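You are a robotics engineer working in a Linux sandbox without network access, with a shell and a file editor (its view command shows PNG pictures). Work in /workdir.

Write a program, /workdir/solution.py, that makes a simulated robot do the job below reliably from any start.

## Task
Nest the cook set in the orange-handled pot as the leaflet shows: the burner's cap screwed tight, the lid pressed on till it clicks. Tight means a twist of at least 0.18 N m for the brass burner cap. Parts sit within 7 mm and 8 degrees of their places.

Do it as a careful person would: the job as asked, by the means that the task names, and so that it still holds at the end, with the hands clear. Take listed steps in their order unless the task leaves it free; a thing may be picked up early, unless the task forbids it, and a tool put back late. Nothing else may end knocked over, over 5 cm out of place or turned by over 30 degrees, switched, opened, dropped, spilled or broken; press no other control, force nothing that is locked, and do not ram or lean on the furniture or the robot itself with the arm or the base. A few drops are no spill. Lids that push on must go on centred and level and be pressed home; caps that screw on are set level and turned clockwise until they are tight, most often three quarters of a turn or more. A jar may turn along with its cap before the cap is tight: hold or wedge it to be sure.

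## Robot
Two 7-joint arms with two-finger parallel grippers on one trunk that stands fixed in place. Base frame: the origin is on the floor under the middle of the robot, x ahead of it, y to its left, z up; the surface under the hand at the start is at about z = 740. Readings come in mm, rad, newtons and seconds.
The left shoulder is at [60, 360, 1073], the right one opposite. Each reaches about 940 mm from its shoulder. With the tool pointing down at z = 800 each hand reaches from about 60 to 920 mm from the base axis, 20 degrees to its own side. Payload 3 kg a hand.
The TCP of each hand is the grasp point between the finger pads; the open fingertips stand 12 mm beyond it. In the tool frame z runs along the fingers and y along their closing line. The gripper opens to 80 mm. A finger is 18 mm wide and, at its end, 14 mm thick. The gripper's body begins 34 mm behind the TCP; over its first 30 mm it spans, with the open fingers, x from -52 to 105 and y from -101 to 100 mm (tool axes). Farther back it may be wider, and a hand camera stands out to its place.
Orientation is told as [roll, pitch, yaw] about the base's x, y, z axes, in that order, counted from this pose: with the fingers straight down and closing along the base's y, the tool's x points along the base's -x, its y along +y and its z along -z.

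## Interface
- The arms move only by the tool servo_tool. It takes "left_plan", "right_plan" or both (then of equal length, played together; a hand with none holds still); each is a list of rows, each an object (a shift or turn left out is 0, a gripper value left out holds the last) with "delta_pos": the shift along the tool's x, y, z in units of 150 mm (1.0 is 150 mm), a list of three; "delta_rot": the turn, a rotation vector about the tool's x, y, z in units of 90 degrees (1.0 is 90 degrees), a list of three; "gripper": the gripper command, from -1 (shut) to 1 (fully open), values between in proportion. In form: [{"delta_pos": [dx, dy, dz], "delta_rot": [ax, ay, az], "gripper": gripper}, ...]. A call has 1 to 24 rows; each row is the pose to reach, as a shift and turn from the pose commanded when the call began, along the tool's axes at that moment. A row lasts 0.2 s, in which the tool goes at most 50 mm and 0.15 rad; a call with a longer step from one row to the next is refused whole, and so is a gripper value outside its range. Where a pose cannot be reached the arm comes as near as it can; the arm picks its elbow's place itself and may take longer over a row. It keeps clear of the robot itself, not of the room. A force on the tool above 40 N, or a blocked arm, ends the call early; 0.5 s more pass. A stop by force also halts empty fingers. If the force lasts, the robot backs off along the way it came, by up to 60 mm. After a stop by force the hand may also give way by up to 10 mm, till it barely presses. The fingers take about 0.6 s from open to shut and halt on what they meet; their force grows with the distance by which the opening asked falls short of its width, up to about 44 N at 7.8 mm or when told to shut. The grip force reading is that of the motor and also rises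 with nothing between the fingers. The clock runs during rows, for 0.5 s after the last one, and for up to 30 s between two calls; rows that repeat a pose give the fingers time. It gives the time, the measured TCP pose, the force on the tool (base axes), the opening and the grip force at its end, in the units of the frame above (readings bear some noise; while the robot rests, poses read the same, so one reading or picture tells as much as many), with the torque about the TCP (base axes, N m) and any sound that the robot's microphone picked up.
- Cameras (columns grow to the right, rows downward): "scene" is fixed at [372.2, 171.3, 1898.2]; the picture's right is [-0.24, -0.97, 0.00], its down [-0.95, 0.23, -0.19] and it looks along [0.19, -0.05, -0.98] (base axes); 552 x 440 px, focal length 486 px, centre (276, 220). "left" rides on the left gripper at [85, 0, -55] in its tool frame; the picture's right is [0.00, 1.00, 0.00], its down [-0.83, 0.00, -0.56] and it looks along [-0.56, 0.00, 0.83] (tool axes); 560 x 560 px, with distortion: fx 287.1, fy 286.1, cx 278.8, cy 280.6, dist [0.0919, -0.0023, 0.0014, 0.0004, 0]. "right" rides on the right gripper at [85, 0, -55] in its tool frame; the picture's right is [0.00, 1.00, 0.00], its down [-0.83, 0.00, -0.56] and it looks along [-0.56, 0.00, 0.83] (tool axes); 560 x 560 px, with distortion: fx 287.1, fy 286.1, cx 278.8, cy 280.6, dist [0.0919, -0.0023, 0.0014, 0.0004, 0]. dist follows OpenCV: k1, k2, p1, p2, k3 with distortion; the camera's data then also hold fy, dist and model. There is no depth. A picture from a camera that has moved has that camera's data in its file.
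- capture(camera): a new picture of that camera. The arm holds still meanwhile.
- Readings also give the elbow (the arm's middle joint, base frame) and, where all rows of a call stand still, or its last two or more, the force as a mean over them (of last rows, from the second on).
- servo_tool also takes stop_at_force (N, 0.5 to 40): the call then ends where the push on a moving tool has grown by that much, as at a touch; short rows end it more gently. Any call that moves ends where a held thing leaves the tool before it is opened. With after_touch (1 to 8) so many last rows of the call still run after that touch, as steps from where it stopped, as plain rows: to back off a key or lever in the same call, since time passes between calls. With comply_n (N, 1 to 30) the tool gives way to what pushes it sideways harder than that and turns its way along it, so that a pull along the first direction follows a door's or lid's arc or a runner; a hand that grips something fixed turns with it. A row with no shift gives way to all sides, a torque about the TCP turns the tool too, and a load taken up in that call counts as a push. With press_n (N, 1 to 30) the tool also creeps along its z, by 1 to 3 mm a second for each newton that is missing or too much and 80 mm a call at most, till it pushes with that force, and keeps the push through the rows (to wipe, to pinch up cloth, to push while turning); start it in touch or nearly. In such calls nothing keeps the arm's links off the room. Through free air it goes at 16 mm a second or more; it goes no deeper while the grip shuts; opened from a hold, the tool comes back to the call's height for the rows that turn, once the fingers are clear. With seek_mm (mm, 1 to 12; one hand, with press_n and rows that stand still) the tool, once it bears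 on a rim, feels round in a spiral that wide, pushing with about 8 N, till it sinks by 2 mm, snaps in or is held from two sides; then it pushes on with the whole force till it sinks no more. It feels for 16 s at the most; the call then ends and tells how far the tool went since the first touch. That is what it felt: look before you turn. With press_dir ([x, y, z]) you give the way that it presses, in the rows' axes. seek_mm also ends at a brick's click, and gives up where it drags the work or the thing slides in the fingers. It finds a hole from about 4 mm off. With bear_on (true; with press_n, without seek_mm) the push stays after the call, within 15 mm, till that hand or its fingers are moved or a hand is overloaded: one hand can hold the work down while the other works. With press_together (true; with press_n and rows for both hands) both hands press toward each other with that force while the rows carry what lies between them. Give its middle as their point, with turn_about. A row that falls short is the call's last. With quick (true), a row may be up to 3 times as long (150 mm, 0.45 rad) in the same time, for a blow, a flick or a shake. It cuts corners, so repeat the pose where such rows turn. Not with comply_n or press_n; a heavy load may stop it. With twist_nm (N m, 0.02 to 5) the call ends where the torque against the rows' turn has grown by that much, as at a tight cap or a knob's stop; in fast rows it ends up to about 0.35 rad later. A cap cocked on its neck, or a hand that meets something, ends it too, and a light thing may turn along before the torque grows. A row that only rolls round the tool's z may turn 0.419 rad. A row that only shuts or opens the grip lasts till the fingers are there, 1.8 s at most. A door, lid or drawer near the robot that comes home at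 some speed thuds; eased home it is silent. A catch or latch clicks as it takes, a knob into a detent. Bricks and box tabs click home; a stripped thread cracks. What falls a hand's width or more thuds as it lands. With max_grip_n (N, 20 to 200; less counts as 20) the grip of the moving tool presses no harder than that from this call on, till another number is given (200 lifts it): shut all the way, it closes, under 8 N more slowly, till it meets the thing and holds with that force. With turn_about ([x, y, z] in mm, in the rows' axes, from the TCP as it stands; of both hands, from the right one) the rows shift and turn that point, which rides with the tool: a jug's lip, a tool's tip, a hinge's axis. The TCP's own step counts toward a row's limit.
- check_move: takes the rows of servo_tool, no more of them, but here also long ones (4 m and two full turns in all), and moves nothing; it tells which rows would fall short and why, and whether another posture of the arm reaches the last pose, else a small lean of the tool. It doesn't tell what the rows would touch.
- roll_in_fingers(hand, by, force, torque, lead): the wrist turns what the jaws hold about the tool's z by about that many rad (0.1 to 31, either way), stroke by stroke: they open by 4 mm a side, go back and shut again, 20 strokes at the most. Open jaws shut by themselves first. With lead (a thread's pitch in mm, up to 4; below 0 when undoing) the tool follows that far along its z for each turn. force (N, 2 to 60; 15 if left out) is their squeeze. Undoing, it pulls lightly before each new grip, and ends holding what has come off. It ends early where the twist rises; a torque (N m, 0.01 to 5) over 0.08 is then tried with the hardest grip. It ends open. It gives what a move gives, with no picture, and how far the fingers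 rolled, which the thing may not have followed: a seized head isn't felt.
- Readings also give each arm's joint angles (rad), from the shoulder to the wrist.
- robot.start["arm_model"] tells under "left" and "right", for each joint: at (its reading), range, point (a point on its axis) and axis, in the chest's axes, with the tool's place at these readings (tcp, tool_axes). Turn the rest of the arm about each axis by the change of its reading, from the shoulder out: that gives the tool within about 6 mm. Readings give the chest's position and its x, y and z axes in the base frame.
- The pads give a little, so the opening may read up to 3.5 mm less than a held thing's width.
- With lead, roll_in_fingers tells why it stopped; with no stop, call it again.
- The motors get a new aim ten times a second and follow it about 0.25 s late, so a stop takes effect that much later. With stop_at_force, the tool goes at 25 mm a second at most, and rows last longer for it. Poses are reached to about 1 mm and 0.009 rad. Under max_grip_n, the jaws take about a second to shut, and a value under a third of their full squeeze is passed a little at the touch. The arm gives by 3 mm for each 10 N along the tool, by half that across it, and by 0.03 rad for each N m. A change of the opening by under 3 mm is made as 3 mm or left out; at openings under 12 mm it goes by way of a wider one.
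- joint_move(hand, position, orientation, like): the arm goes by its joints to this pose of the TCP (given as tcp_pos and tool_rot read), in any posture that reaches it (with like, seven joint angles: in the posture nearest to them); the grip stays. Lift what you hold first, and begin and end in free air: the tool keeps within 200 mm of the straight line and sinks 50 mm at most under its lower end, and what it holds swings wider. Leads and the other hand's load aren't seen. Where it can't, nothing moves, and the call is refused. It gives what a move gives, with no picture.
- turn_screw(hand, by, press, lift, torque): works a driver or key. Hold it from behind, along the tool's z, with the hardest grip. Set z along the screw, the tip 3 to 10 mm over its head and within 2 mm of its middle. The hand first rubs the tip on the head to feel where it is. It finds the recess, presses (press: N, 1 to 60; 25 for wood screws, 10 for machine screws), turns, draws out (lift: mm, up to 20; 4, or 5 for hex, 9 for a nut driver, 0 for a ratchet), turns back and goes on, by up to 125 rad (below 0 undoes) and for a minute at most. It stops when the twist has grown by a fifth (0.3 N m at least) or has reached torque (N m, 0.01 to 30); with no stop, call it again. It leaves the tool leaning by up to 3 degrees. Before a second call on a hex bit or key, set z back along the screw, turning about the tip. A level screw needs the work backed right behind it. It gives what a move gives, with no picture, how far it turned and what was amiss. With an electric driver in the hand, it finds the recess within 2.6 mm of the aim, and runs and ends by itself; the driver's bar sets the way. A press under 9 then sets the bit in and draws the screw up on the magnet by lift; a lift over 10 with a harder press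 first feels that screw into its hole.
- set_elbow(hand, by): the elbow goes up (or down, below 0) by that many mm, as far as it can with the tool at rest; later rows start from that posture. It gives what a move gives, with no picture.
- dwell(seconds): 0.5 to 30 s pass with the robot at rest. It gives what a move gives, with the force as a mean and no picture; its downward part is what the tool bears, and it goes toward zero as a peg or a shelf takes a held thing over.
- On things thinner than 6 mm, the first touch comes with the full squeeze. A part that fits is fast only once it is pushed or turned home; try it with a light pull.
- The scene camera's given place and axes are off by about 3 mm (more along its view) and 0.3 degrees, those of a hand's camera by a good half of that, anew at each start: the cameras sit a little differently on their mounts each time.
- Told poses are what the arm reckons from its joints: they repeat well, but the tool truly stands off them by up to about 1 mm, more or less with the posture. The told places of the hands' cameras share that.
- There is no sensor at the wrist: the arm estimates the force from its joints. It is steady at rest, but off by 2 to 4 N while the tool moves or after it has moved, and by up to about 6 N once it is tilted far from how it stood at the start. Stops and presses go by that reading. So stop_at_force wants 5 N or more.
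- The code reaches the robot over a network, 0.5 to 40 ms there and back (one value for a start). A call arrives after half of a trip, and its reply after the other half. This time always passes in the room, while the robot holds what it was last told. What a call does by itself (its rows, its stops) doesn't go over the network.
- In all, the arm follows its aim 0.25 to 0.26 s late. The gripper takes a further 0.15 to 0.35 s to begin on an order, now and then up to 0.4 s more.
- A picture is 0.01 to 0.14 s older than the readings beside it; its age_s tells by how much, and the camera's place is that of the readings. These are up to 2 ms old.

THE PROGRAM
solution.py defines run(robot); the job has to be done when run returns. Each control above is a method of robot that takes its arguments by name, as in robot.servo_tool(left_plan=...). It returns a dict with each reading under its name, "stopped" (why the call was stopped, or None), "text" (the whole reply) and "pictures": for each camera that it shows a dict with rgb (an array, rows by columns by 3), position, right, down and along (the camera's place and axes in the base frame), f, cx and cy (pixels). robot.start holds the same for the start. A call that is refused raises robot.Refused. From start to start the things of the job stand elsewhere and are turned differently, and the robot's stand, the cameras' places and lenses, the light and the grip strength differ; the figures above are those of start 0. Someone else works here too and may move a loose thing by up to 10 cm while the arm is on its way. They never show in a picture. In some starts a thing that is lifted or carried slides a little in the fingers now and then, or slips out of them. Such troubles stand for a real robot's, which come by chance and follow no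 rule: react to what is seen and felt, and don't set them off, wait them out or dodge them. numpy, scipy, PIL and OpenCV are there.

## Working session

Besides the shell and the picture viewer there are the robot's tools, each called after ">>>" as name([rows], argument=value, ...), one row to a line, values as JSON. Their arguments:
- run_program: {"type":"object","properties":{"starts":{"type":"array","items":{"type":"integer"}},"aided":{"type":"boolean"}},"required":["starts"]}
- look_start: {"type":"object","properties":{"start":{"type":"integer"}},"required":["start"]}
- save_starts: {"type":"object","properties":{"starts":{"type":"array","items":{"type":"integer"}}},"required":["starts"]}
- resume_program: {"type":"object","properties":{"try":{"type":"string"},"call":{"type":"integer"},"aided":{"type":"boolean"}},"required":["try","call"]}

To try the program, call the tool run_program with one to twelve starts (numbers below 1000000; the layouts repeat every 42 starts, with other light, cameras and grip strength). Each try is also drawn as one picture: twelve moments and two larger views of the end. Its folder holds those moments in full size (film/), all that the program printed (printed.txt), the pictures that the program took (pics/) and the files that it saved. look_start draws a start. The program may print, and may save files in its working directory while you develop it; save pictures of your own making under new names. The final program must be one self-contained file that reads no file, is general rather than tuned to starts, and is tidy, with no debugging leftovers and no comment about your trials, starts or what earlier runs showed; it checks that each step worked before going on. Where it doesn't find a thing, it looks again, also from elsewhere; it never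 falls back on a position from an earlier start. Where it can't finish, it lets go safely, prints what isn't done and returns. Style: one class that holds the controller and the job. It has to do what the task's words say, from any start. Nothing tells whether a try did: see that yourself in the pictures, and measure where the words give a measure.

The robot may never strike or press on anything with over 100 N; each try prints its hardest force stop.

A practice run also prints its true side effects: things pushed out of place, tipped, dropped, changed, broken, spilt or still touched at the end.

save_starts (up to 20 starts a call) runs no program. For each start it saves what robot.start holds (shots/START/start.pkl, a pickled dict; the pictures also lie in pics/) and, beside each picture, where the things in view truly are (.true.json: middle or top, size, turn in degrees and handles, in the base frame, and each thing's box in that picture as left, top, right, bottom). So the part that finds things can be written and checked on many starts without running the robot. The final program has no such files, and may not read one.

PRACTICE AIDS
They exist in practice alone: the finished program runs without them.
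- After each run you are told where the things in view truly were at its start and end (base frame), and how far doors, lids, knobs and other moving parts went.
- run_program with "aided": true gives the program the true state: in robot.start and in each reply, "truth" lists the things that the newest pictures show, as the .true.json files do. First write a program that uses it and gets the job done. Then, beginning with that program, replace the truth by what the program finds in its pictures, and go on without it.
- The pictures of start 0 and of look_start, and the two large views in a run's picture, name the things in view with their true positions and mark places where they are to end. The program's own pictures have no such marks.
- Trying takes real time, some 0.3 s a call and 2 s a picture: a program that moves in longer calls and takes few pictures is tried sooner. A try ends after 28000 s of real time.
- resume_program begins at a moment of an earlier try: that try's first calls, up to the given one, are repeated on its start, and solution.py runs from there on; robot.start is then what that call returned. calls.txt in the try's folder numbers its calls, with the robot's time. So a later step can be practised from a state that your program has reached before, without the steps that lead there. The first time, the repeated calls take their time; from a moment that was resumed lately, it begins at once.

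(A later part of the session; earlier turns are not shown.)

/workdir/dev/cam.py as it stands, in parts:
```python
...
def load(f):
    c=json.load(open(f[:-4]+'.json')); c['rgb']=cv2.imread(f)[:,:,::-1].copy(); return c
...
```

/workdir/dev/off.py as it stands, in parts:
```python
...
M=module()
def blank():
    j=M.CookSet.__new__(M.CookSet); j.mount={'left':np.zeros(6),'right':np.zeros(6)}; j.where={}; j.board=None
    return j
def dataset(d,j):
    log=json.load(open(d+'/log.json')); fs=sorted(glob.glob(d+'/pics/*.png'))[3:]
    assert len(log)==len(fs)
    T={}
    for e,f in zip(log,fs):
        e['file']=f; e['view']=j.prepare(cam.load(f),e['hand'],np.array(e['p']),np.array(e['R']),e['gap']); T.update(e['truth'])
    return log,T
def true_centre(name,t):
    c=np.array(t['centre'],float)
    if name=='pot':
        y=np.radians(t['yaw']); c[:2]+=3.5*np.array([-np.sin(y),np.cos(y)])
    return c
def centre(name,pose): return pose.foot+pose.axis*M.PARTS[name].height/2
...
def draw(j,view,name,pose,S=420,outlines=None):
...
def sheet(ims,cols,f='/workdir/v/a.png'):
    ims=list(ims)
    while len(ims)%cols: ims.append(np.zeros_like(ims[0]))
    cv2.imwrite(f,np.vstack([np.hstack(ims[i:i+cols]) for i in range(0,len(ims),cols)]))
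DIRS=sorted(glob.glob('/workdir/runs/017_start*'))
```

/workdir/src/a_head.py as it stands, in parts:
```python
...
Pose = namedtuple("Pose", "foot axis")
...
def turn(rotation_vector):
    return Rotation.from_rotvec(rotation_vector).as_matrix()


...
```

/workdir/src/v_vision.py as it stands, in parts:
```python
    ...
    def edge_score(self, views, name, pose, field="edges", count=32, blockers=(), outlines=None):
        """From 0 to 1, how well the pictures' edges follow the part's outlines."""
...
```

```bash
cd /workdir; ls -la . dev src; cat src/a_head.py; cat src/v_vision.py
```

```text
.:
total 44
drwxr-xr-x  9 agent agent 4096 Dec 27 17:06 .
drwxr-xr-x 22 root  root  4096 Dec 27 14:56 ..
drwxr-xr-x  2 agent agent 4096 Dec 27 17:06 dev
drwxr-xr-x  2 agent agent 4096 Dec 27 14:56 pics
drwxr-xr-x 23 agent agent 4096 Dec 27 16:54 runs
drwxr-xr-x 44 agent agent 4096 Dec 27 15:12 shots
-rw-r--r--  1 agent agent 3569 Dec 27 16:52 solution.py
drwxr-xr-x  2 agent agent 4096 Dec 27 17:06 src
drwxr-xr-x  3 agent agent 4096 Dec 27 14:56 start0
drwxr-xr-x  2 agent agent 4096 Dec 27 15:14 v

dev:
total 56
drwxr-xr-x 2 agent agent 4096 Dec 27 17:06 .
drwxr-xr-x 9 agent agent 4096 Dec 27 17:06 ..
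-rw-r--r-- 1 agent agent 2220 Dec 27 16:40 base.py
-rw-r--r-- 1 agent agent 2043 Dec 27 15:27 cam.py
-rw-r--r-- 1 agent agent 3569 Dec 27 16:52 collect.py
-rw-r--r-- 1 agent agent  866 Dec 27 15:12 e1.py
-rw-r--r-- 1 agent agent 1645 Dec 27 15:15 e2.py
-rw-r--r-- 1 agent agent 1631 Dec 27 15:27 e3.py
-rw-r--r-- 1 agent agent 1150 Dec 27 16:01 e4.py
-rw-r--r-- 1 agent agent 1312 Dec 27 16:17 e5.py
-rw-r--r-- 1 agent agent 1239 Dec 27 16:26 e6.py
-rw-r--r-- 1 agent agent  879 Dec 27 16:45 e7.py
-rw-r--r-- 1 agent agent 2097 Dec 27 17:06 off.py
-rw-r--r-- 1 agent agent  669 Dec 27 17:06 t1.py

src:
total 24
drwxr-xr-x 2 agent agent 4096 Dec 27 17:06 .
drwxr-xr-x 9 agent agent 4096 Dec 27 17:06 ..
-rw-r--r-- 1 agent agent 3314 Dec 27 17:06 a_head.py
-rw-r--r-- 1 agent agent 9668 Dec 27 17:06 v_vision.py
"""Nests a camping cook set in its pot, in the order of the leaflet.

Every part is round, so each is modelled as a few circles about an axis and is
located by fitting those circles to the edges in the hand cameras' pictures.
Lengths are in mm, angles in rad, all in the base frame unless said otherwise.
"""
from collections import namedtuple

import cv2
import numpy as np
from scipy.spatial.transform import Rotation

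UP = np.array([0.0, 0.0, 1.0])
DOWN = np.diag([-1.0, 1.0, -1.0])       # tool axes with the fingers straight down
SIDE = {"left": 1, "right": -1}
TABLE_Z, BOARD_Z = 740.0, 755.0
BOARD_HALF = np.array([150.0, 440.0])

# Where a part is: the middle of its foot and the direction of its axis.
Pose = namedtuple("Pose", "foot axis")
# Each outline is a circle (radius, height, side, weight); it shows on the side
# of the part that is NEAR to the camera, on the FAR side, or ALL round.
Part = namedtuple("Part", "radius height colour outlines")
NEAR, FAR, ALL = 1, -1, 0


def vessel(radius, height, wall, colour):
    return Part(radius, height, colour, (
        (radius - 0.2, height - 0.5, FAR, 1.0), (radius - wall, height - 0.5, NEAR, 1.0),
        (radius - 0.2, height - 1.0, NEAR, 0.3), (radius - wall, height - 0.5, FAR, 0.3),
        (radius - 1.5, 1.5, NEAR, 0.3)))


PARTS = {
    "pot": vessel(75.0, 80.0, 2.5, "grey"),
    "inner": vessel(68.0, 69.0, 2.5, "grey"),
    "green": vessel(61.0, 61.0, 3.0, "green"),
    "orange": vessel(54.0, 53.0, 3.0, "orange"),
    "shield": vessel(47.0, 48.0, 2.5, "red"),
    "burner": Part(29.5, 38.0, "brass", ((14.0, 38.0, ALL, 1.0), (23.7, 37.5, ALL, 0.7),
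                                         (29.5, 24.0, ALL, 0.7), (29.0, 1.0, NEAR, 0.3))),
    "cap": Part(27.0, 13.0, "brass", ((26.8, 12.3, FAR, 1.0), (26.6, 12.5, NEAR, 0.6),
                                      (26.6, 0.8, NEAR, 0.6))),
    "ring": Part(31.0, 12.0, "grey", ((12.0, 12.0, NEAR, 1.0), (30.8, 11.5, FAR, 1.0),
                                      (12.0, 12.0, FAR, 0.5), (30.6, 11.5, NEAR, 0.4),
                                      (30.6, 0.8, NEAR, 0.6))),
    "lid": Part(76.5, 28.0, "grey", ((76.3, 8.5, FAR, 1.0), (76.3, 7.0, NEAR, 1.0),
                                     (11.5, 27.5, FAR, 1.0), (11.5, 11.0, NEAR, 0.5))),
}


def unit(vector):
    return np.asarray(vector, float) / np.linalg.norm(vector, axis=-1, keepdims=True)


def turn(rotation_vector):
    return Rotation.from_rotvec(rotation_vector).as_matrix()


def wrap(angle):
    return (angle + np.pi) % (2 * np.pi) - np.pi


def lean_of(axis):
    """The rotation vector that tips the vertical onto this axis."""
    cross = np.cross(UP, axis)
    sine = np.linalg.norm(cross)
    return cross * (np.arctan2(sine, axis[2]) / sine) if sine > 1e-9 else np.zeros(3)


def attitude(yaw, lean=(0.0, 0.0, 0.0)):
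    """Tool axes: fingers down, turned by yaw about the vertical, then leaned."""
    return turn(lean) @ turn(UP * yaw) @ DOWN


def spokes(axis, count):
    """Unit vectors spread evenly round an axis (or round each of several axes)."""
    first = unit(np.cross(axis, [0.05, 1.0, 0.0]))[..., None, :]
    second = np.cross(np.asarray(axis)[..., None, :], first)
    angle = np.arange(count)[:, None] * (2 * np.pi / count)
    return np.cos(angle) * first + np.sin(angle) * second


    # ------------------------------------------------------------------ pictures

    def prepare(self, picture, hand, position, axes, opening):
        """Turns a picture into a view: smoothed colours, edge directions, a mask."""
        rgb = picture["rgb"].astype(np.float32)
        view = dict(hand=hand, tool=(position, axes), eye=np.array(picture["position"], float),
                    axes=np.array([picture["right"], picture["down"], picture["along"]], float),
                    focal=np.array([picture["f"], picture.get("fy", picture["f"])]),
                    centre=np.array([picture["cx"], picture["cy"]]),
                    dist=np.array(picture.get("dist", np.zeros(5)), float),
                    rgb=cv2.GaussianBlur(rgb, (0, 0), 1.0),
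                    tone=cv2.GaussianBlur(np.log(rgb + 30.0), (0, 0), 0.9))
        view["edges"] = self.edge_directions(view["tone"])
        view["soft"] = cv2.GaussianBlur(view["edges"], (0, 0), 1.5)
        free = np.ones(rgb.shape[:2], np.uint8)
        for side in (1, -1):
            corners = np.array([(x, side * (opening / 2 + y), z) for x in (-11.5, 11.5) for y, z in
                                ((-1, 13), (15.5, 13), (15.5, -6), (28.5, -28), (28.5, -36), (-1, -12), (9, -36))])
            cv2.fillConvexPoly(free, cv2.convexHull(
                self.project(view, position + corners @ axes.T).astype(np.int32)), 0)
        body = np.array([(22.0, y, -33.0) for y in np.linspace(-70, 70, 9)])
        free[int(self.project(view, position + body @ axes.T)[:, 1].min()):] = 0
        view["free"] = cv2.erode(free, np.ones((7, 7), np.uint8), borderValue=0)
        return view

    @staticmethod
    def edge_directions(tone):
        """Per pixel (cos, sin) of twice the edge normal's angle, fading out where it is flat."""
        dx, dy = (cv2.Sobel(tone, cv2.CV_32F, *order, scale=0.125) for order in ((1, 0), (0, 1)))
        xx, yy, xy = (dx * dx).sum(2), (dy * dy).sum(2), (dx * dy).sum(2)
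        return np.dstack([xx - yy, 2 * xy]) / (xx + yy + 0.035 ** 2)[..., None]

    def eye(self, view, mount=None):
        """The camera's place and axes, corrected by what is known of its mount."""
        mount = self.mount[view["hand"]] if mount is None else mount
        return view["eye"] + view["tool"][1] @ mount[:3], turn(mount[3:]) @ view["axes"]

    def project(self, view, points, mount=None):
        """Pixel coordinates of points; those out of the lens's field land far outside."""
        eye, axes = self.eye(view, mount)
        seen = (points - eye) @ axes.T
        depth = np.maximum(seen[..., 2], 1.0)
        x, y = np.clip(seen[..., 0] / depth, -2, 2), np.clip(seen[..., 1] / depth, -2, 2)
        k1, k2, p1, p2, k3 = view["dist"]
        r2 = np.minimum(x * x + y * y, 2.5)
        gain = 1 + r2 * (k1 + r2 * (k2 + r2 * k3))
        bent = np.stack([x * gain + 2 * p1 * x * y + p2 * (r2 + 2 * x * x),
                         y * gain + 2 * p2 * x * y + p1 * (r2 + 2 * y * y)], -1)
        return bent * view["focal"] + view["centre"]

    @staticmethod
    def lookup(image, pixels):
        """The image at the nearest pixels; the border stands in for what lies outside."""
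        index = np.clip(np.rint(pixels), 0, np.array(image.shape[1::-1]) - 1).astype(int)
        return image[index[..., 1], index[..., 0]]

    @staticmethod
    def resample(image, pixels):
        return cv2.remap(image, pixels.astype(np.float32), None, cv2.INTER_LINEAR)

    @staticmethod
    def hidden(eye, points, name, pose):
        """Which points this part hides from the eye."""
        part = PARTS[name]
        low, high = (6.0, 10.0) if name == "lid" else (0.0, part.height)
        start, ray = points - pose.foot, eye - points
        height, climb = start @ pose.axis, np.maximum(ray @ pose.axis, 1e-6)
        start, ray = start - height[..., None] * pose.axis, ray - climb[..., None] * pose.axis
        nearest = -(start * ray).sum(-1) / ((ray * ray).sum(-1) + 1e-9)
        enter, leave = np.maximum((low - height) / climb, 0), (high - height) / climb
        nearest = np.minimum(np.maximum(nearest, enter), leave)
        miss = np.linalg.norm(start + nearest[..., None] * ray, axis=-1)
        return (leave > 0) & (enter < 1) & (miss < part.radius + 1.0)

    def outline(self, view, name, pose, count, outlines=None, blockers=()):
        """A part's outlines as (points, pixels, unit normals, weights), for one or many poses."""
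        rings = np.array(outlines or PARTS[name].outlines)
        radius, height, side, weight = (rings[:, k, None] for k in range(4))
        spoke = spokes(pose.axis, count)[..., None, :, :]
        points = (pose.foot[..., None, None, :] + height[..., None] * pose.axis[..., None, None, :]
                  + radius[..., None] * spoke)
        pixels = self.project(view, points)
        along = np.roll(pixels, -1, -2) - np.roll(pixels, 1, -2)
        normals = along[..., ::-1] * [1, -1] / (np.linalg.norm(along, axis=-1, keepdims=True) + 1e-9)
        eye = self.eye(view)[0]
        facing = ((eye - points) * spoke).sum(-1)
        weight = weight * (facing * side >= 0) * self.lookup(view["free"], pixels)
        if name == "burner" and outlines is None:
            weight[..., 2, :] *= facing[..., 2, :] > -0.3 * np.linalg.norm(eye - points[..., 2, :, :], axis=-1)
        for other, where in blockers:
            weight = weight * ~self.hidden(eye, points, other, where)
        return points, pixels, normals, weight

    def edge_score(self, views, name, pose, field="edges", count=32, blockers=(), outlines=None):
        """From 0 to 1, how well the pictures' edges follow the part's outlines."""
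        total, seen = 0.0, 0.0
        for view in views:
            _, pixels, normals, weight = self.outline(view, name, pose, count, outlines, blockers)
            edge = self.lookup(view[field], pixels)
            x, y = normals[..., 0], normals[..., 1]
            total = total + (weight * (edge[..., 0] * (x * x - y * y) + edge[..., 1] * 2 * x * y)).sum((-1, -2))
            seen = seen + weight.sum((-1, -2))
        return total / (seen + 0.1 * count)

    def find_edges(self, view, pixels, normals, reach):
        """Along each normal the offset of the likeliest edge within reach, and its strength."""
        offsets = np.arange(-np.ceil(2 * reach) - 2, np.ceil(2 * reach) + 3) * 0.5
        tone = self.resample(view["tone"], pixels[:, None] + offsets[:, None] * normals[:, None])
        slope = np.linalg.norm(tone[:, 2:] - tone[:, :-2], axis=-1)
        before, here, after, offsets = slope[:, :-2], slope[:, 1:-1], slope[:, 2:], offsets[2:-2]
        strength = here ** 2 / (here ** 2 + 0.04 ** 2) * ((here >= before) & (here > after))
        best = np.argmax(strength * here ** 0.3 * np.exp(-1.5 * (offsets / reach) ** 2), axis=1)
        pick = np.arange(len(best)), best
        bend = np.minimum(before[pick] - 2 * here[pick] + after[pick], -1e-9)
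        return offsets[best] + 0.25 * np.clip((before[pick] - after[pick]) / bend, -1, 1), strength[pick]

    def fit(self, views, name, pose, slack=(20, 20, 20, 0.3), reaches=(5, 4, 3, 2, 1.5, 1.5),
            blockers=(), outlines=None, calibrate=None):
        """Moves a pose till the outlines lie on the pictures' edges.

        slack says how far x, y, z and the lean may be off; calibrate names a hand
        whose camera mount is to be found along with the pose.
        """
        across = spokes(pose.axis, 4)[:2]
        middle = pose.foot + pose.axis * PARTS[name].outlines[0][1]
        spread = np.array([*slack, slack[3]] + ([1.5] * 3 + [0.003] * 3 if calibrate else []), float)
        tiny = np.array([0.1] * 3 + [1e-3] * 2 + [0.1] * 3 + [1e-3] * 3)
        change = np.zeros(len(spread))

        def posed(values):
            spin = turn(values[3:5] @ across)
            return Pose(middle + values[:3] + spin @ (pose.foot - middle), spin @ pose.axis)

        for reach in reaches:
            now, rows, misses, weights = posed(change), [], [], []
            for view in views:
                points, pixels, normals, weight = self.outline(view, name, now, 96, outlines, blockers)
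                use = weight > 0
                if not use.any():
                    continue
                points, pixels, normals = points[use], pixels[use], normals[use]
                miss, strength = self.find_edges(view, pixels, normals, reach)
                arm = points - middle - change[:3]
                moved = [self.project(view, points + step) for step in np.eye(3) * tiny[0]]
                moved += [self.project(view, points + np.cross(way * tiny[3], arm)) for way in across]
                if calibrate:
                    moved += [self.project(view, points, self.mount[calibrate] + step) for step in np.diag(tiny[5:])]
                rows.append(((np.array(moved) - pixels) * normals).sum(-1).T / tiny[:len(change)])
                misses.append(miss)
                weights.append(weight[use] * strength)
            if not rows:
                break
            rows, misses, weights = np.vstack(rows), np.concatenate(misses), np.concatenate(weights)
            step = np.zeros(len(change))
            for scale in (reach, 0.5 * reach, 0.35 * reach):
                trust = 0.5 * weights / (1 + ((misses - rows @ step) / scale) ** 2) ** 2
                step = np.linalg.solve(rows.T @ (rows * trust[:, None]) + np.diag(spread ** -2),
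                                       rows.T @ (trust * misses) - change / spread ** 2)
            change += step
            if calibrate:
                self.mount[calibrate] = self.mount[calibrate] + step[5:]
        return posed(change)
```

```bash
cd /workdir; cat dev/collect.py; cat dev/off.py; cat dev/t1.py; cat dev/cam.py; ls runs
```

```text
import numpy as np, json
from scipy.spatial.transform import Rotation
DOWN = np.diag([-1.0, 1.0, -1.0]); UP=np.array([0,0,1.])
SIDE={'left':1,'right':-1}
def unit(v): return np.asarray(v,float)/np.linalg.norm(v)
def turn(v): return Rotation.from_rotvec(v).as_matrix()
def wrap(a): return (a+np.pi)%(2*np.pi)-np.pi
def lean_of(axis):
    c=np.cross(UP,axis); s=np.linalg.norm(c)
    return c*(np.arctan2(s,axis[2])/s) if s>1e-9 else np.zeros(3)
def attitude(yaw,lean=(0,0,0)): return turn(lean)@turn(UP*yaw)@DOWN
class C:
    def __init__(s,robot): s.robot=robot; s.state=dict(robot.start); s.opening={'left':80.,'right':80.}
    def call(s,name,**k):
        r=getattr(s.robot,name)(**k); s.state.update(r); return r
    def pose(s,h): return np.array(s.state[h+'_tcp_pos'],float),Rotation.from_euler('xyz',s.state[h+'_tool_rot']).as_matrix()@DOWN
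    def split(s,h,p,R):
        lean=lean_of(-R[:,2]); M=turn(-lean)@R@DOWN
        w=p-207*R[:,2]; mid=np.arctan2(w[1]-360*SIDE[h],w[0]-60)-SIDE[h]*np.pi/4
        return mid+wrap(np.arctan2(M[1,0],M[0,0])-mid),lean
    def go(s,h,p,R,step=40.):
        p0,R0=s.pose(h); p=np.array(p,float); y0,l0=s.split(h,p0,R0); y1,l1=s.split(h,p,R)
        n=int(np.ceil(1.35*max(np.linalg.norm(p-p0)/step,(abs(y1-y0)+np.linalg.norm(l1-l0))/0.14)))+1
        u=np.arange(1,n+1)/n; u=0.4*u+0.6*(0.5-0.5*np.cos(np.pi*u))
        path=[(p0+(p-p0)*t,attitude(y0+(y1-y0)*t,l0+(l1-l0)*t)) for t in u]+[(p,R)]
        for i in range(0,len(path),24):
            rows=[dict(delta_pos=(R0.T@(q-p0)/150).tolist(),delta_rot=(Rotation.from_matrix(R0.T@Q).as_rotvec()/(np.pi/2)).tolist(),gripper=s.opening[h]/40-1) for q,Q in path[i:i+24]]
            r=s.call('servo_tool',**{h+'_plan':rows}); p0,R0=path[i:i+24][-1]
            if r['stopped']: print('stop',r['stopped'][:80]); break
NAMES={'orange-handled pot':'pot','bright inner pot':'inner','green camp bowl':'green','orange camp bowl':'orange','brass spirit burner':'burner','black simmer ring':'ring','red windshield':'shield','brass burner cap':'cap','cook set lid':'lid','cook set board':'board','cook set leaflet':'leaf'}
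def run(robot):
    c=C(robot); log=[]; T={}
    def snap(h,tag):
        r=c.call('capture',camera=h); t={NAMES.get(x['name'],x['name']):x for x in r['truth']}; T.update(t)
        p,R=c.pose(h); log.append(dict(hand=h,tag=tag,p=p.tolist(),R=R.tolist(),gap=c.state[h+'_finger_gap'],truth=t,position=np.array(r['pictures'][h]['position']).tolist()))
    park=lambda h: c.go(h,[430,440*SIDE[h],1090],attitude(0))
    park('right')
    for h in ('left','right'):
        for y in (90,300,500):
            c.go(h,[640,y*SIDE[h],1090],attitude(0,(0,0.2,0))); snap(h,'survey')
        park(h)
    for h in ('left','right'):
        P=np.array(T['pot']['centre']); head=np.arctan2(P[1]-360*SIDE[h],P[0]-60)
        for a,z in ((-1.6,930),(0,1010),(0,915),(1.6,930)):
            c.go(h,[P[0],P[1],z],attitude(head+a*SIDE[h]-0.3*SIDE[h])); snap(h,'calib')
        for n in ('inner','green','orange','shield','burner','cap','ring','lid'):
            if n not in T: continue
            P=np.array(T[n]['centre']); top=T[n]['foot_top_z'][1]
            if (P[1]>0)!=(h=='left'): continue
            d=P[:2]-[60,360*SIDE[h]]; head=np.arctan2(d[1],d[0]); far=max(0,np.linalg.norm(d)-770)
            q=P[:2]-unit(d)*far
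            c.go(h,[*q,top+125],attitude(head)); snap(h,n)
            if n in('burner','cap','ring'): c.go(h,[*q,865],attitude(head+0.8)); snap(h,n)
            c.go(h,[*q,930],attitude(head))
        park(h)
    json.dump(log,open('log.json','w'))
import sys, glob, json, os, types
import numpy as np, cv2
sys.path.insert(0,'/workdir/dev')
import cam
def module(files=None):
    src=open('/workdir/src/a_head.py').read()
    if os.path.exists('/workdir/src/b_class.py'): src+=open('/workdir/src/b_class.py').read()
    else: src+='class CookSet:\n'
    for f in sorted(glob.glob('/workdir/src/[c-y]_*.py')): src+=open(f).read()
    m=types.ModuleType('m'); exec(compile(src,'src','exec'),m.__dict__); return m
M=module()
def blank():
    j=M.CookSet.__new__(M.CookSet); j.mount={'left':np.zeros(6),'right':np.zeros(6)}; j.where={}; j.board=None
    return j
def dataset(d,j):
    log=json.load(open(d+'/log.json')); fs=sorted(glob.glob(d+'/pics/*.png'))[3:]
    assert len(log)==len(fs)
    T={}
    for e,f in zip(log,fs):
        e['file']=f; e['view']=j.prepare(cam.load(f),e['hand'],np.array(e['p']),np.array(e['R']),e['gap']); T.update(e['truth'])
    return log,T
def true_centre(name,t):
    c=np.array(t['centre'],float)
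    if name=='pot':
        y=np.radians(t['yaw']); c[:2]+=3.5*np.array([-np.sin(y),np.cos(y)])
    return c
def centre(name,pose): return pose.foot+pose.axis*M.PARTS[name].height/2
def tilt(pose): return np.degrees(np.arccos(min(1,pose.axis[2])))
def draw(j,view,name,pose,S=420,outlines=None):
    pts,px,n,w=j.outline(view,name,pose,72,outlines)
    A=px.reshape(-1,2); m=(A.min(0)+A.max(0))/2; k=S/((A.max(0)-A.min(0)).max()*1.2)
    Mx=np.array([[-k,0,S/2+k*m[0]],[0,-k,S/2+k*m[1]]])
    im=cv2.warpAffine(view['rgb'][:,:,::-1],Mx,(S,S),flags=cv2.INTER_CUBIC).clip(0,255).astype(np.uint8).copy()
    for i in range(len(px)):
        for (x,y),ww in zip(px[i]@Mx[:,:2].T+Mx[:,2],w[i]):
            if ww>0: cv2.circle(im,(int(x*16),int(y*16)),13,[(255,0,255),(255,255,0),(0,0,255),(255,0,0),(0,255,0),(255,255,255)][i%6],-1,cv2.LINE_AA,4)
    return im
def sheet(ims,cols,f='/workdir/v/a.png'):
    ims=list(ims)
    while len(ims)%cols: ims.append(np.zeros_like(ims[0]))
    cv2.imwrite(f,np.vstack([np.hstack(ims[i:i+cols]) for i in range(0,len(ims),cols)]))
DIRS=sorted(glob.glob('/workdir/runs/017_start*'))
from off import *
np.set_printoptions(precision=2,suppress=True,linewidth=160)
import pickle
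prof={}; mounts={}
for d in DIRS:
    j=blank(); log,T=dataset(d,j)
    for h in ('left','right'):
        vs=[e['view'] for e in log if e['tag']=='calib' and e['hand']==h]
        c=true_centre('pot',T['pot']); ax=M.UP if not T['pot']['tilt'] else M.turn([0,-np.radians(T['pot']['tilt']),0])@M.UP
        p=j.fit(vs,'pot',M.Pose(c-ax*40,ax),reaches=(8,6,5,4,3))
        p=j.fit(vs,'pot',p,calibrate=h)
        print(d[-7:],h,'mount',j.mount[h][:3],np.degrees(j.mount[h][3:]),'err',centre('pot',p)-c,'tilt %.1f'%tilt(p),T['pot']['tilt'],'score %.2f'%j.edge_score(vs,'pot',p))
import numpy as np, json, cv2
def load(f):
    c=json.load(open(f[:-4]+'.json')); c['rgb']=cv2.imread(f)[:,:,::-1].copy(); return c
def proj(c,P):
    d=np.asarray(P,float)-np.array(c['position'])
    z=d@np.array(c['along']); x=d@np.array(c['right'])/z; y=d@np.array(c['down'])/z
    if 'dist' in c:
        k1,k2,p1,p2,k3=c['dist']; r2=x*x+y*y; k=1+k1*r2+k2*r2*r2+k3*r2**3
        x,y=x*k+2*p1*x*y+p2*(r2+2*x*x),y*k+p1*(r2+2*y*y)+2*p2*x*y
    return np.stack([c['f']*x+c['cx'],c.get('fy',c['f'])*y+c['cy']],-1)
def rect(c,o,u,v,ur,vr,s):
    U,V=np.meshgrid(np.arange(*ur,1/s),np.arange(*vr,1/s))
    P=np.array(o)+U[...,None]*np.array(u)+V[...,None]*np.array(v)
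    m=proj(c,P).astype(np.float32)
    return cv2.remap(c['rgb'],m[...,0],m[...,1],cv2.INTER_CUBIC)
def grid(im,ur,vr,s,st=20):
    im=np.ascontiguousarray(im[:,:,::-1])
    for a in range(int(np.ceil(ur[0]/st)*st),ur[1],st):
        x=int((a-ur[0])*s); cv2.line(im,(x,0),(x,im.shape[0]),(0,200,255),1); cv2.putText(im,str(a),(x+1,12),0,.4,(0,0,255),1)
    for a in range(int(np.ceil(vr[0]/st)*st),vr[1],st):
        y=int((a-vr[0])*s); cv2.line(im,(0,y),(im.shape[1],y),(0,200,255),1); cv2.putText(im,str(a),(1,y-1),0,.4,(0,0,255),1)
    return im
def circ(c0,r,z,n=90,axis=(0,0,1)):
    a=np.array(axis,float); a/=np.linalg.norm(a); u=np.cross(a,[0,1,0]); u/=np.linalg.norm(u); v=np.cross(a,u)
    t=np.linspace(0,2*np.pi,n,endpoint=False)
    return np.array(c0,float)+z*a+r*(np.cos(t)[:,None]*u+np.sin(t)[:,None]*v)
def overlay(c,c0,rings,S=600,axis=(0,0,1),pad=1.25):
    pts=[proj(c,circ(c0,r,z,axis=axis)) for r,z in rings]
    A=np.vstack(pts); m=(A.min(0)+A.max(0))/2; w=(A.max(0)-A.min(0)).max()*pad; k=S/w
    M=np.array([[-k,0,S/2+k*m[0]],[0,-k,S/2+k*m[1]]])
    im=cv2.warpAffine(c['rgb'][:,:,::-1],M,(S,S),flags=cv2.INTER_CUBIC).copy()
    for i,p in enumerate(pts):
        q=p@M[:,:2].T+M[:,2]
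        for x,y in q: cv2.circle(im,(int(x*16),int(y*16)),16,[(255,0,255),(255,255,0),(0,0,255),(255,0,0),(0,255,0),(255,255,255)][i%6],-1,cv2.LINE_AA,4)
    return im
004_start0
005_start32
006_start32
007_start32
008_start32
009_start32
010_start32
011_start32
012_start32
013_start32
014_start32
015_start32
016_start32
017_start0
017_start10
017_start17
017_start24
017_start3
017_start30
017_start41
017_start8
```

```bash
cd /workdir/dev; cat > s1.py <<'E'
from off import *
d=DIRS[int(sys.argv[1])]
log=json.load(open(d+'/log.json')); fs=sorted(glob.glob(d+'/pics/*.png'))[3:]
print(d,[ (e['hand'][0],e['tag']) for e in log])
sheet([cv2.imread(f)[::-1,::-1] for f in fs[:6]],3)
E
python3 s1.py 1; python3 - <<'E'
import json
t=json.load(open('/workdir/runs/017_start10/log.json'))
for k,v in t[0]['truth'].items(): print(k,v)
E
```

```text
/workdir/runs/017_start10 [('l', 'survey'), ('l', 'survey'), ('l', 'survey'), ('r', 'survey'), ('r', 'survey'), ('r', 'survey'), ('l', 'calib'), ('l', 'calib'), ('l', 'calib'), ('l', 'calib'), ('l', 'inner'), ('l', 'orange'), ('l', 'shield'), ('l', 'cap'), ('l', 'cap'), ('l', 'ring'), ('l', 'ring'), ('r', 'calib'), ('r', 'calib'), ('r', 'calib'), ('r', 'calib'), ('r', 'green'), ('r', 'burner'), ('r', 'burner'), ('r', 'lid')]
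pot {'name': 'orange-handled pot', 'centre': [579.0, 10.0, 791.0], 'size': [150.0, 157.0, 80.0], 'yaw': 160.0, 'tilt': 9, 'foot_top_z': [736.0, 846.0]}
inner {'name': 'bright inner pot', 'centre': [658.0, 204.0, 790.0], 'size': [136.0, 136.0, 69.0], 'yaw': 102.0, 'tilt': 0, 'foot_top_z': [755.0, 824.0]}
green {'name': 'green camp bowl', 'centre': [712.0, -183.0, 786.0], 'size': [122.0, 122.0, 61.0], 'yaw': -175.0, 'tilt': 0, 'foot_top_z': [755.0, 816.0]}
orange {'name': 'orange camp bowl', 'centre': [916.0, 345.0, 782.0], 'size': [108.0, 108.0, 53.0], 'yaw': -173.0, 'tilt': 0, 'foot_top_z': [755.0, 808.0]}
burner {'name': 'brass spirit burner', 'centre': [747.0, -1.0, 774.0], 'size': [59.0, 59.0, 38.0], 'yaw': 47.0, 'tilt': 0, 'foot_top_z': [755.0, 793.0]}
ring {'name': 'black simmer ring', 'centre': [844.0, 151.0, 761.0], 'size': [62.0, 62.0, 12.0], 'yaw': -150.0, 'tilt': 0, 'foot_top_z': [755.0, 767.0]}
shield {'name': 'red windshield', 'centre': [618.0, 427.0, 774.0], 'size': [94.0, 94.0, 48.0], 'yaw': 25.0, 'tilt': 14, 'foot_top_z': [735.0, 813.0]}
cap {'name': 'brass burner cap', 'centre': [846.0, 3.0, 761.0], 'size': [54.0, 54.0, 13.0], 'yaw': 5.0, 'tilt': 0, 'foot_top_z': [755.0, 768.0]}
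lid {'name': 'cook set lid', 'centre': [701.0, -382.0, 769.0], 'size': [153.0, 153.0, 28.0], 'yaw': 10.0, 'tilt': 0, 'foot_top_z': [755.0, 783.0]}
board {'name': 'cook set board', 'centre': [757.0, 12.0, 747.0], 'size': [880.0, 300.0, 15.0], 'yaw': -92.0, 'tilt': 0, 'foot_top_z': [740.0, 755.0]}
```

View /workdir/v/a.png

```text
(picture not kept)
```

```bash
cd /workdir/dev; cat > t2.py <<'E'
from off import *
np.set_printoptions(precision=2,suppress=True,linewidth=160)
d=DIRS[int(sys.argv[1])]
j=blank(); log,T=dataset(d,j)
ims=[]
for h in ('left','right'):
    vs=[e['view'] for e in log if e['tag']=='calib' and e['hand']==h]
    c=true_centre('pot',T['pot']); ax=M.UP if not T['pot']['tilt'] else M.turn([0,-np.radians(T['pot']['tilt']),0])@M.UP
    p=j.fit(vs,'pot',M.Pose(c-ax*40,ax),reaches=(8,6,5,4,3),slack=(20,20,0.3,0.002))
    p=j.fit(vs,'pot',p,calibrate=h,slack=(20,20,0.3,0.002))
    print(h,j.mount[h][:3],np.degrees(j.mount[h][3:]),centre('pot',p)-c)
    ims+=[draw(j,v,'pot',p) for v in vs[2:3]]
for e in log:
    n=e['tag']
    if n in M.PARTS and not T[n]['tilt']:
        c=true_centre(n,T[n]); p=M.Pose(np.array([c[0],c[1],755.]),M.UP)
        p=j.fit([e['view']],n,p,slack=(20,20,0.3,0.002))
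        print(n,centre(n,p)-c,'%.2f'%j.edge_score([e['view']],n,p))
        ims.append(draw(j,e['view'],n,p))
sheet(ims,4)
E
python3 t2.py 0
```

```text
left [ 0.16 -0.3   0.28] [-0.   -0.07 -0.05] [-0.54 -0.77  0.65]
right [-0.76 -0.31  0.4 ] [-0.04  0.01  0.  ] [ 0.43 -1.29 -0.06]
inner [-0.83 -0.4  -0.4 ] 0.70
shield [ 0.92 -0.04 -0.  ] 0.79
ring [ 0.04 -0.81 -0.05] 0.84
ring [ 0.29 -0.02 -0.  ] 0.78
green [-0.65 -0.44 -0.55] 0.81
burner [ 0.55 -0.86  0.03] 0.80
burner [ 1.   -0.33  0.06] 0.83
cap [ 0.5  -0.74  0.52] 0.83
cap [ 0.77 -0.49  0.48] 0.81
lid [-0.15  0.26  0.02] 0.79
```

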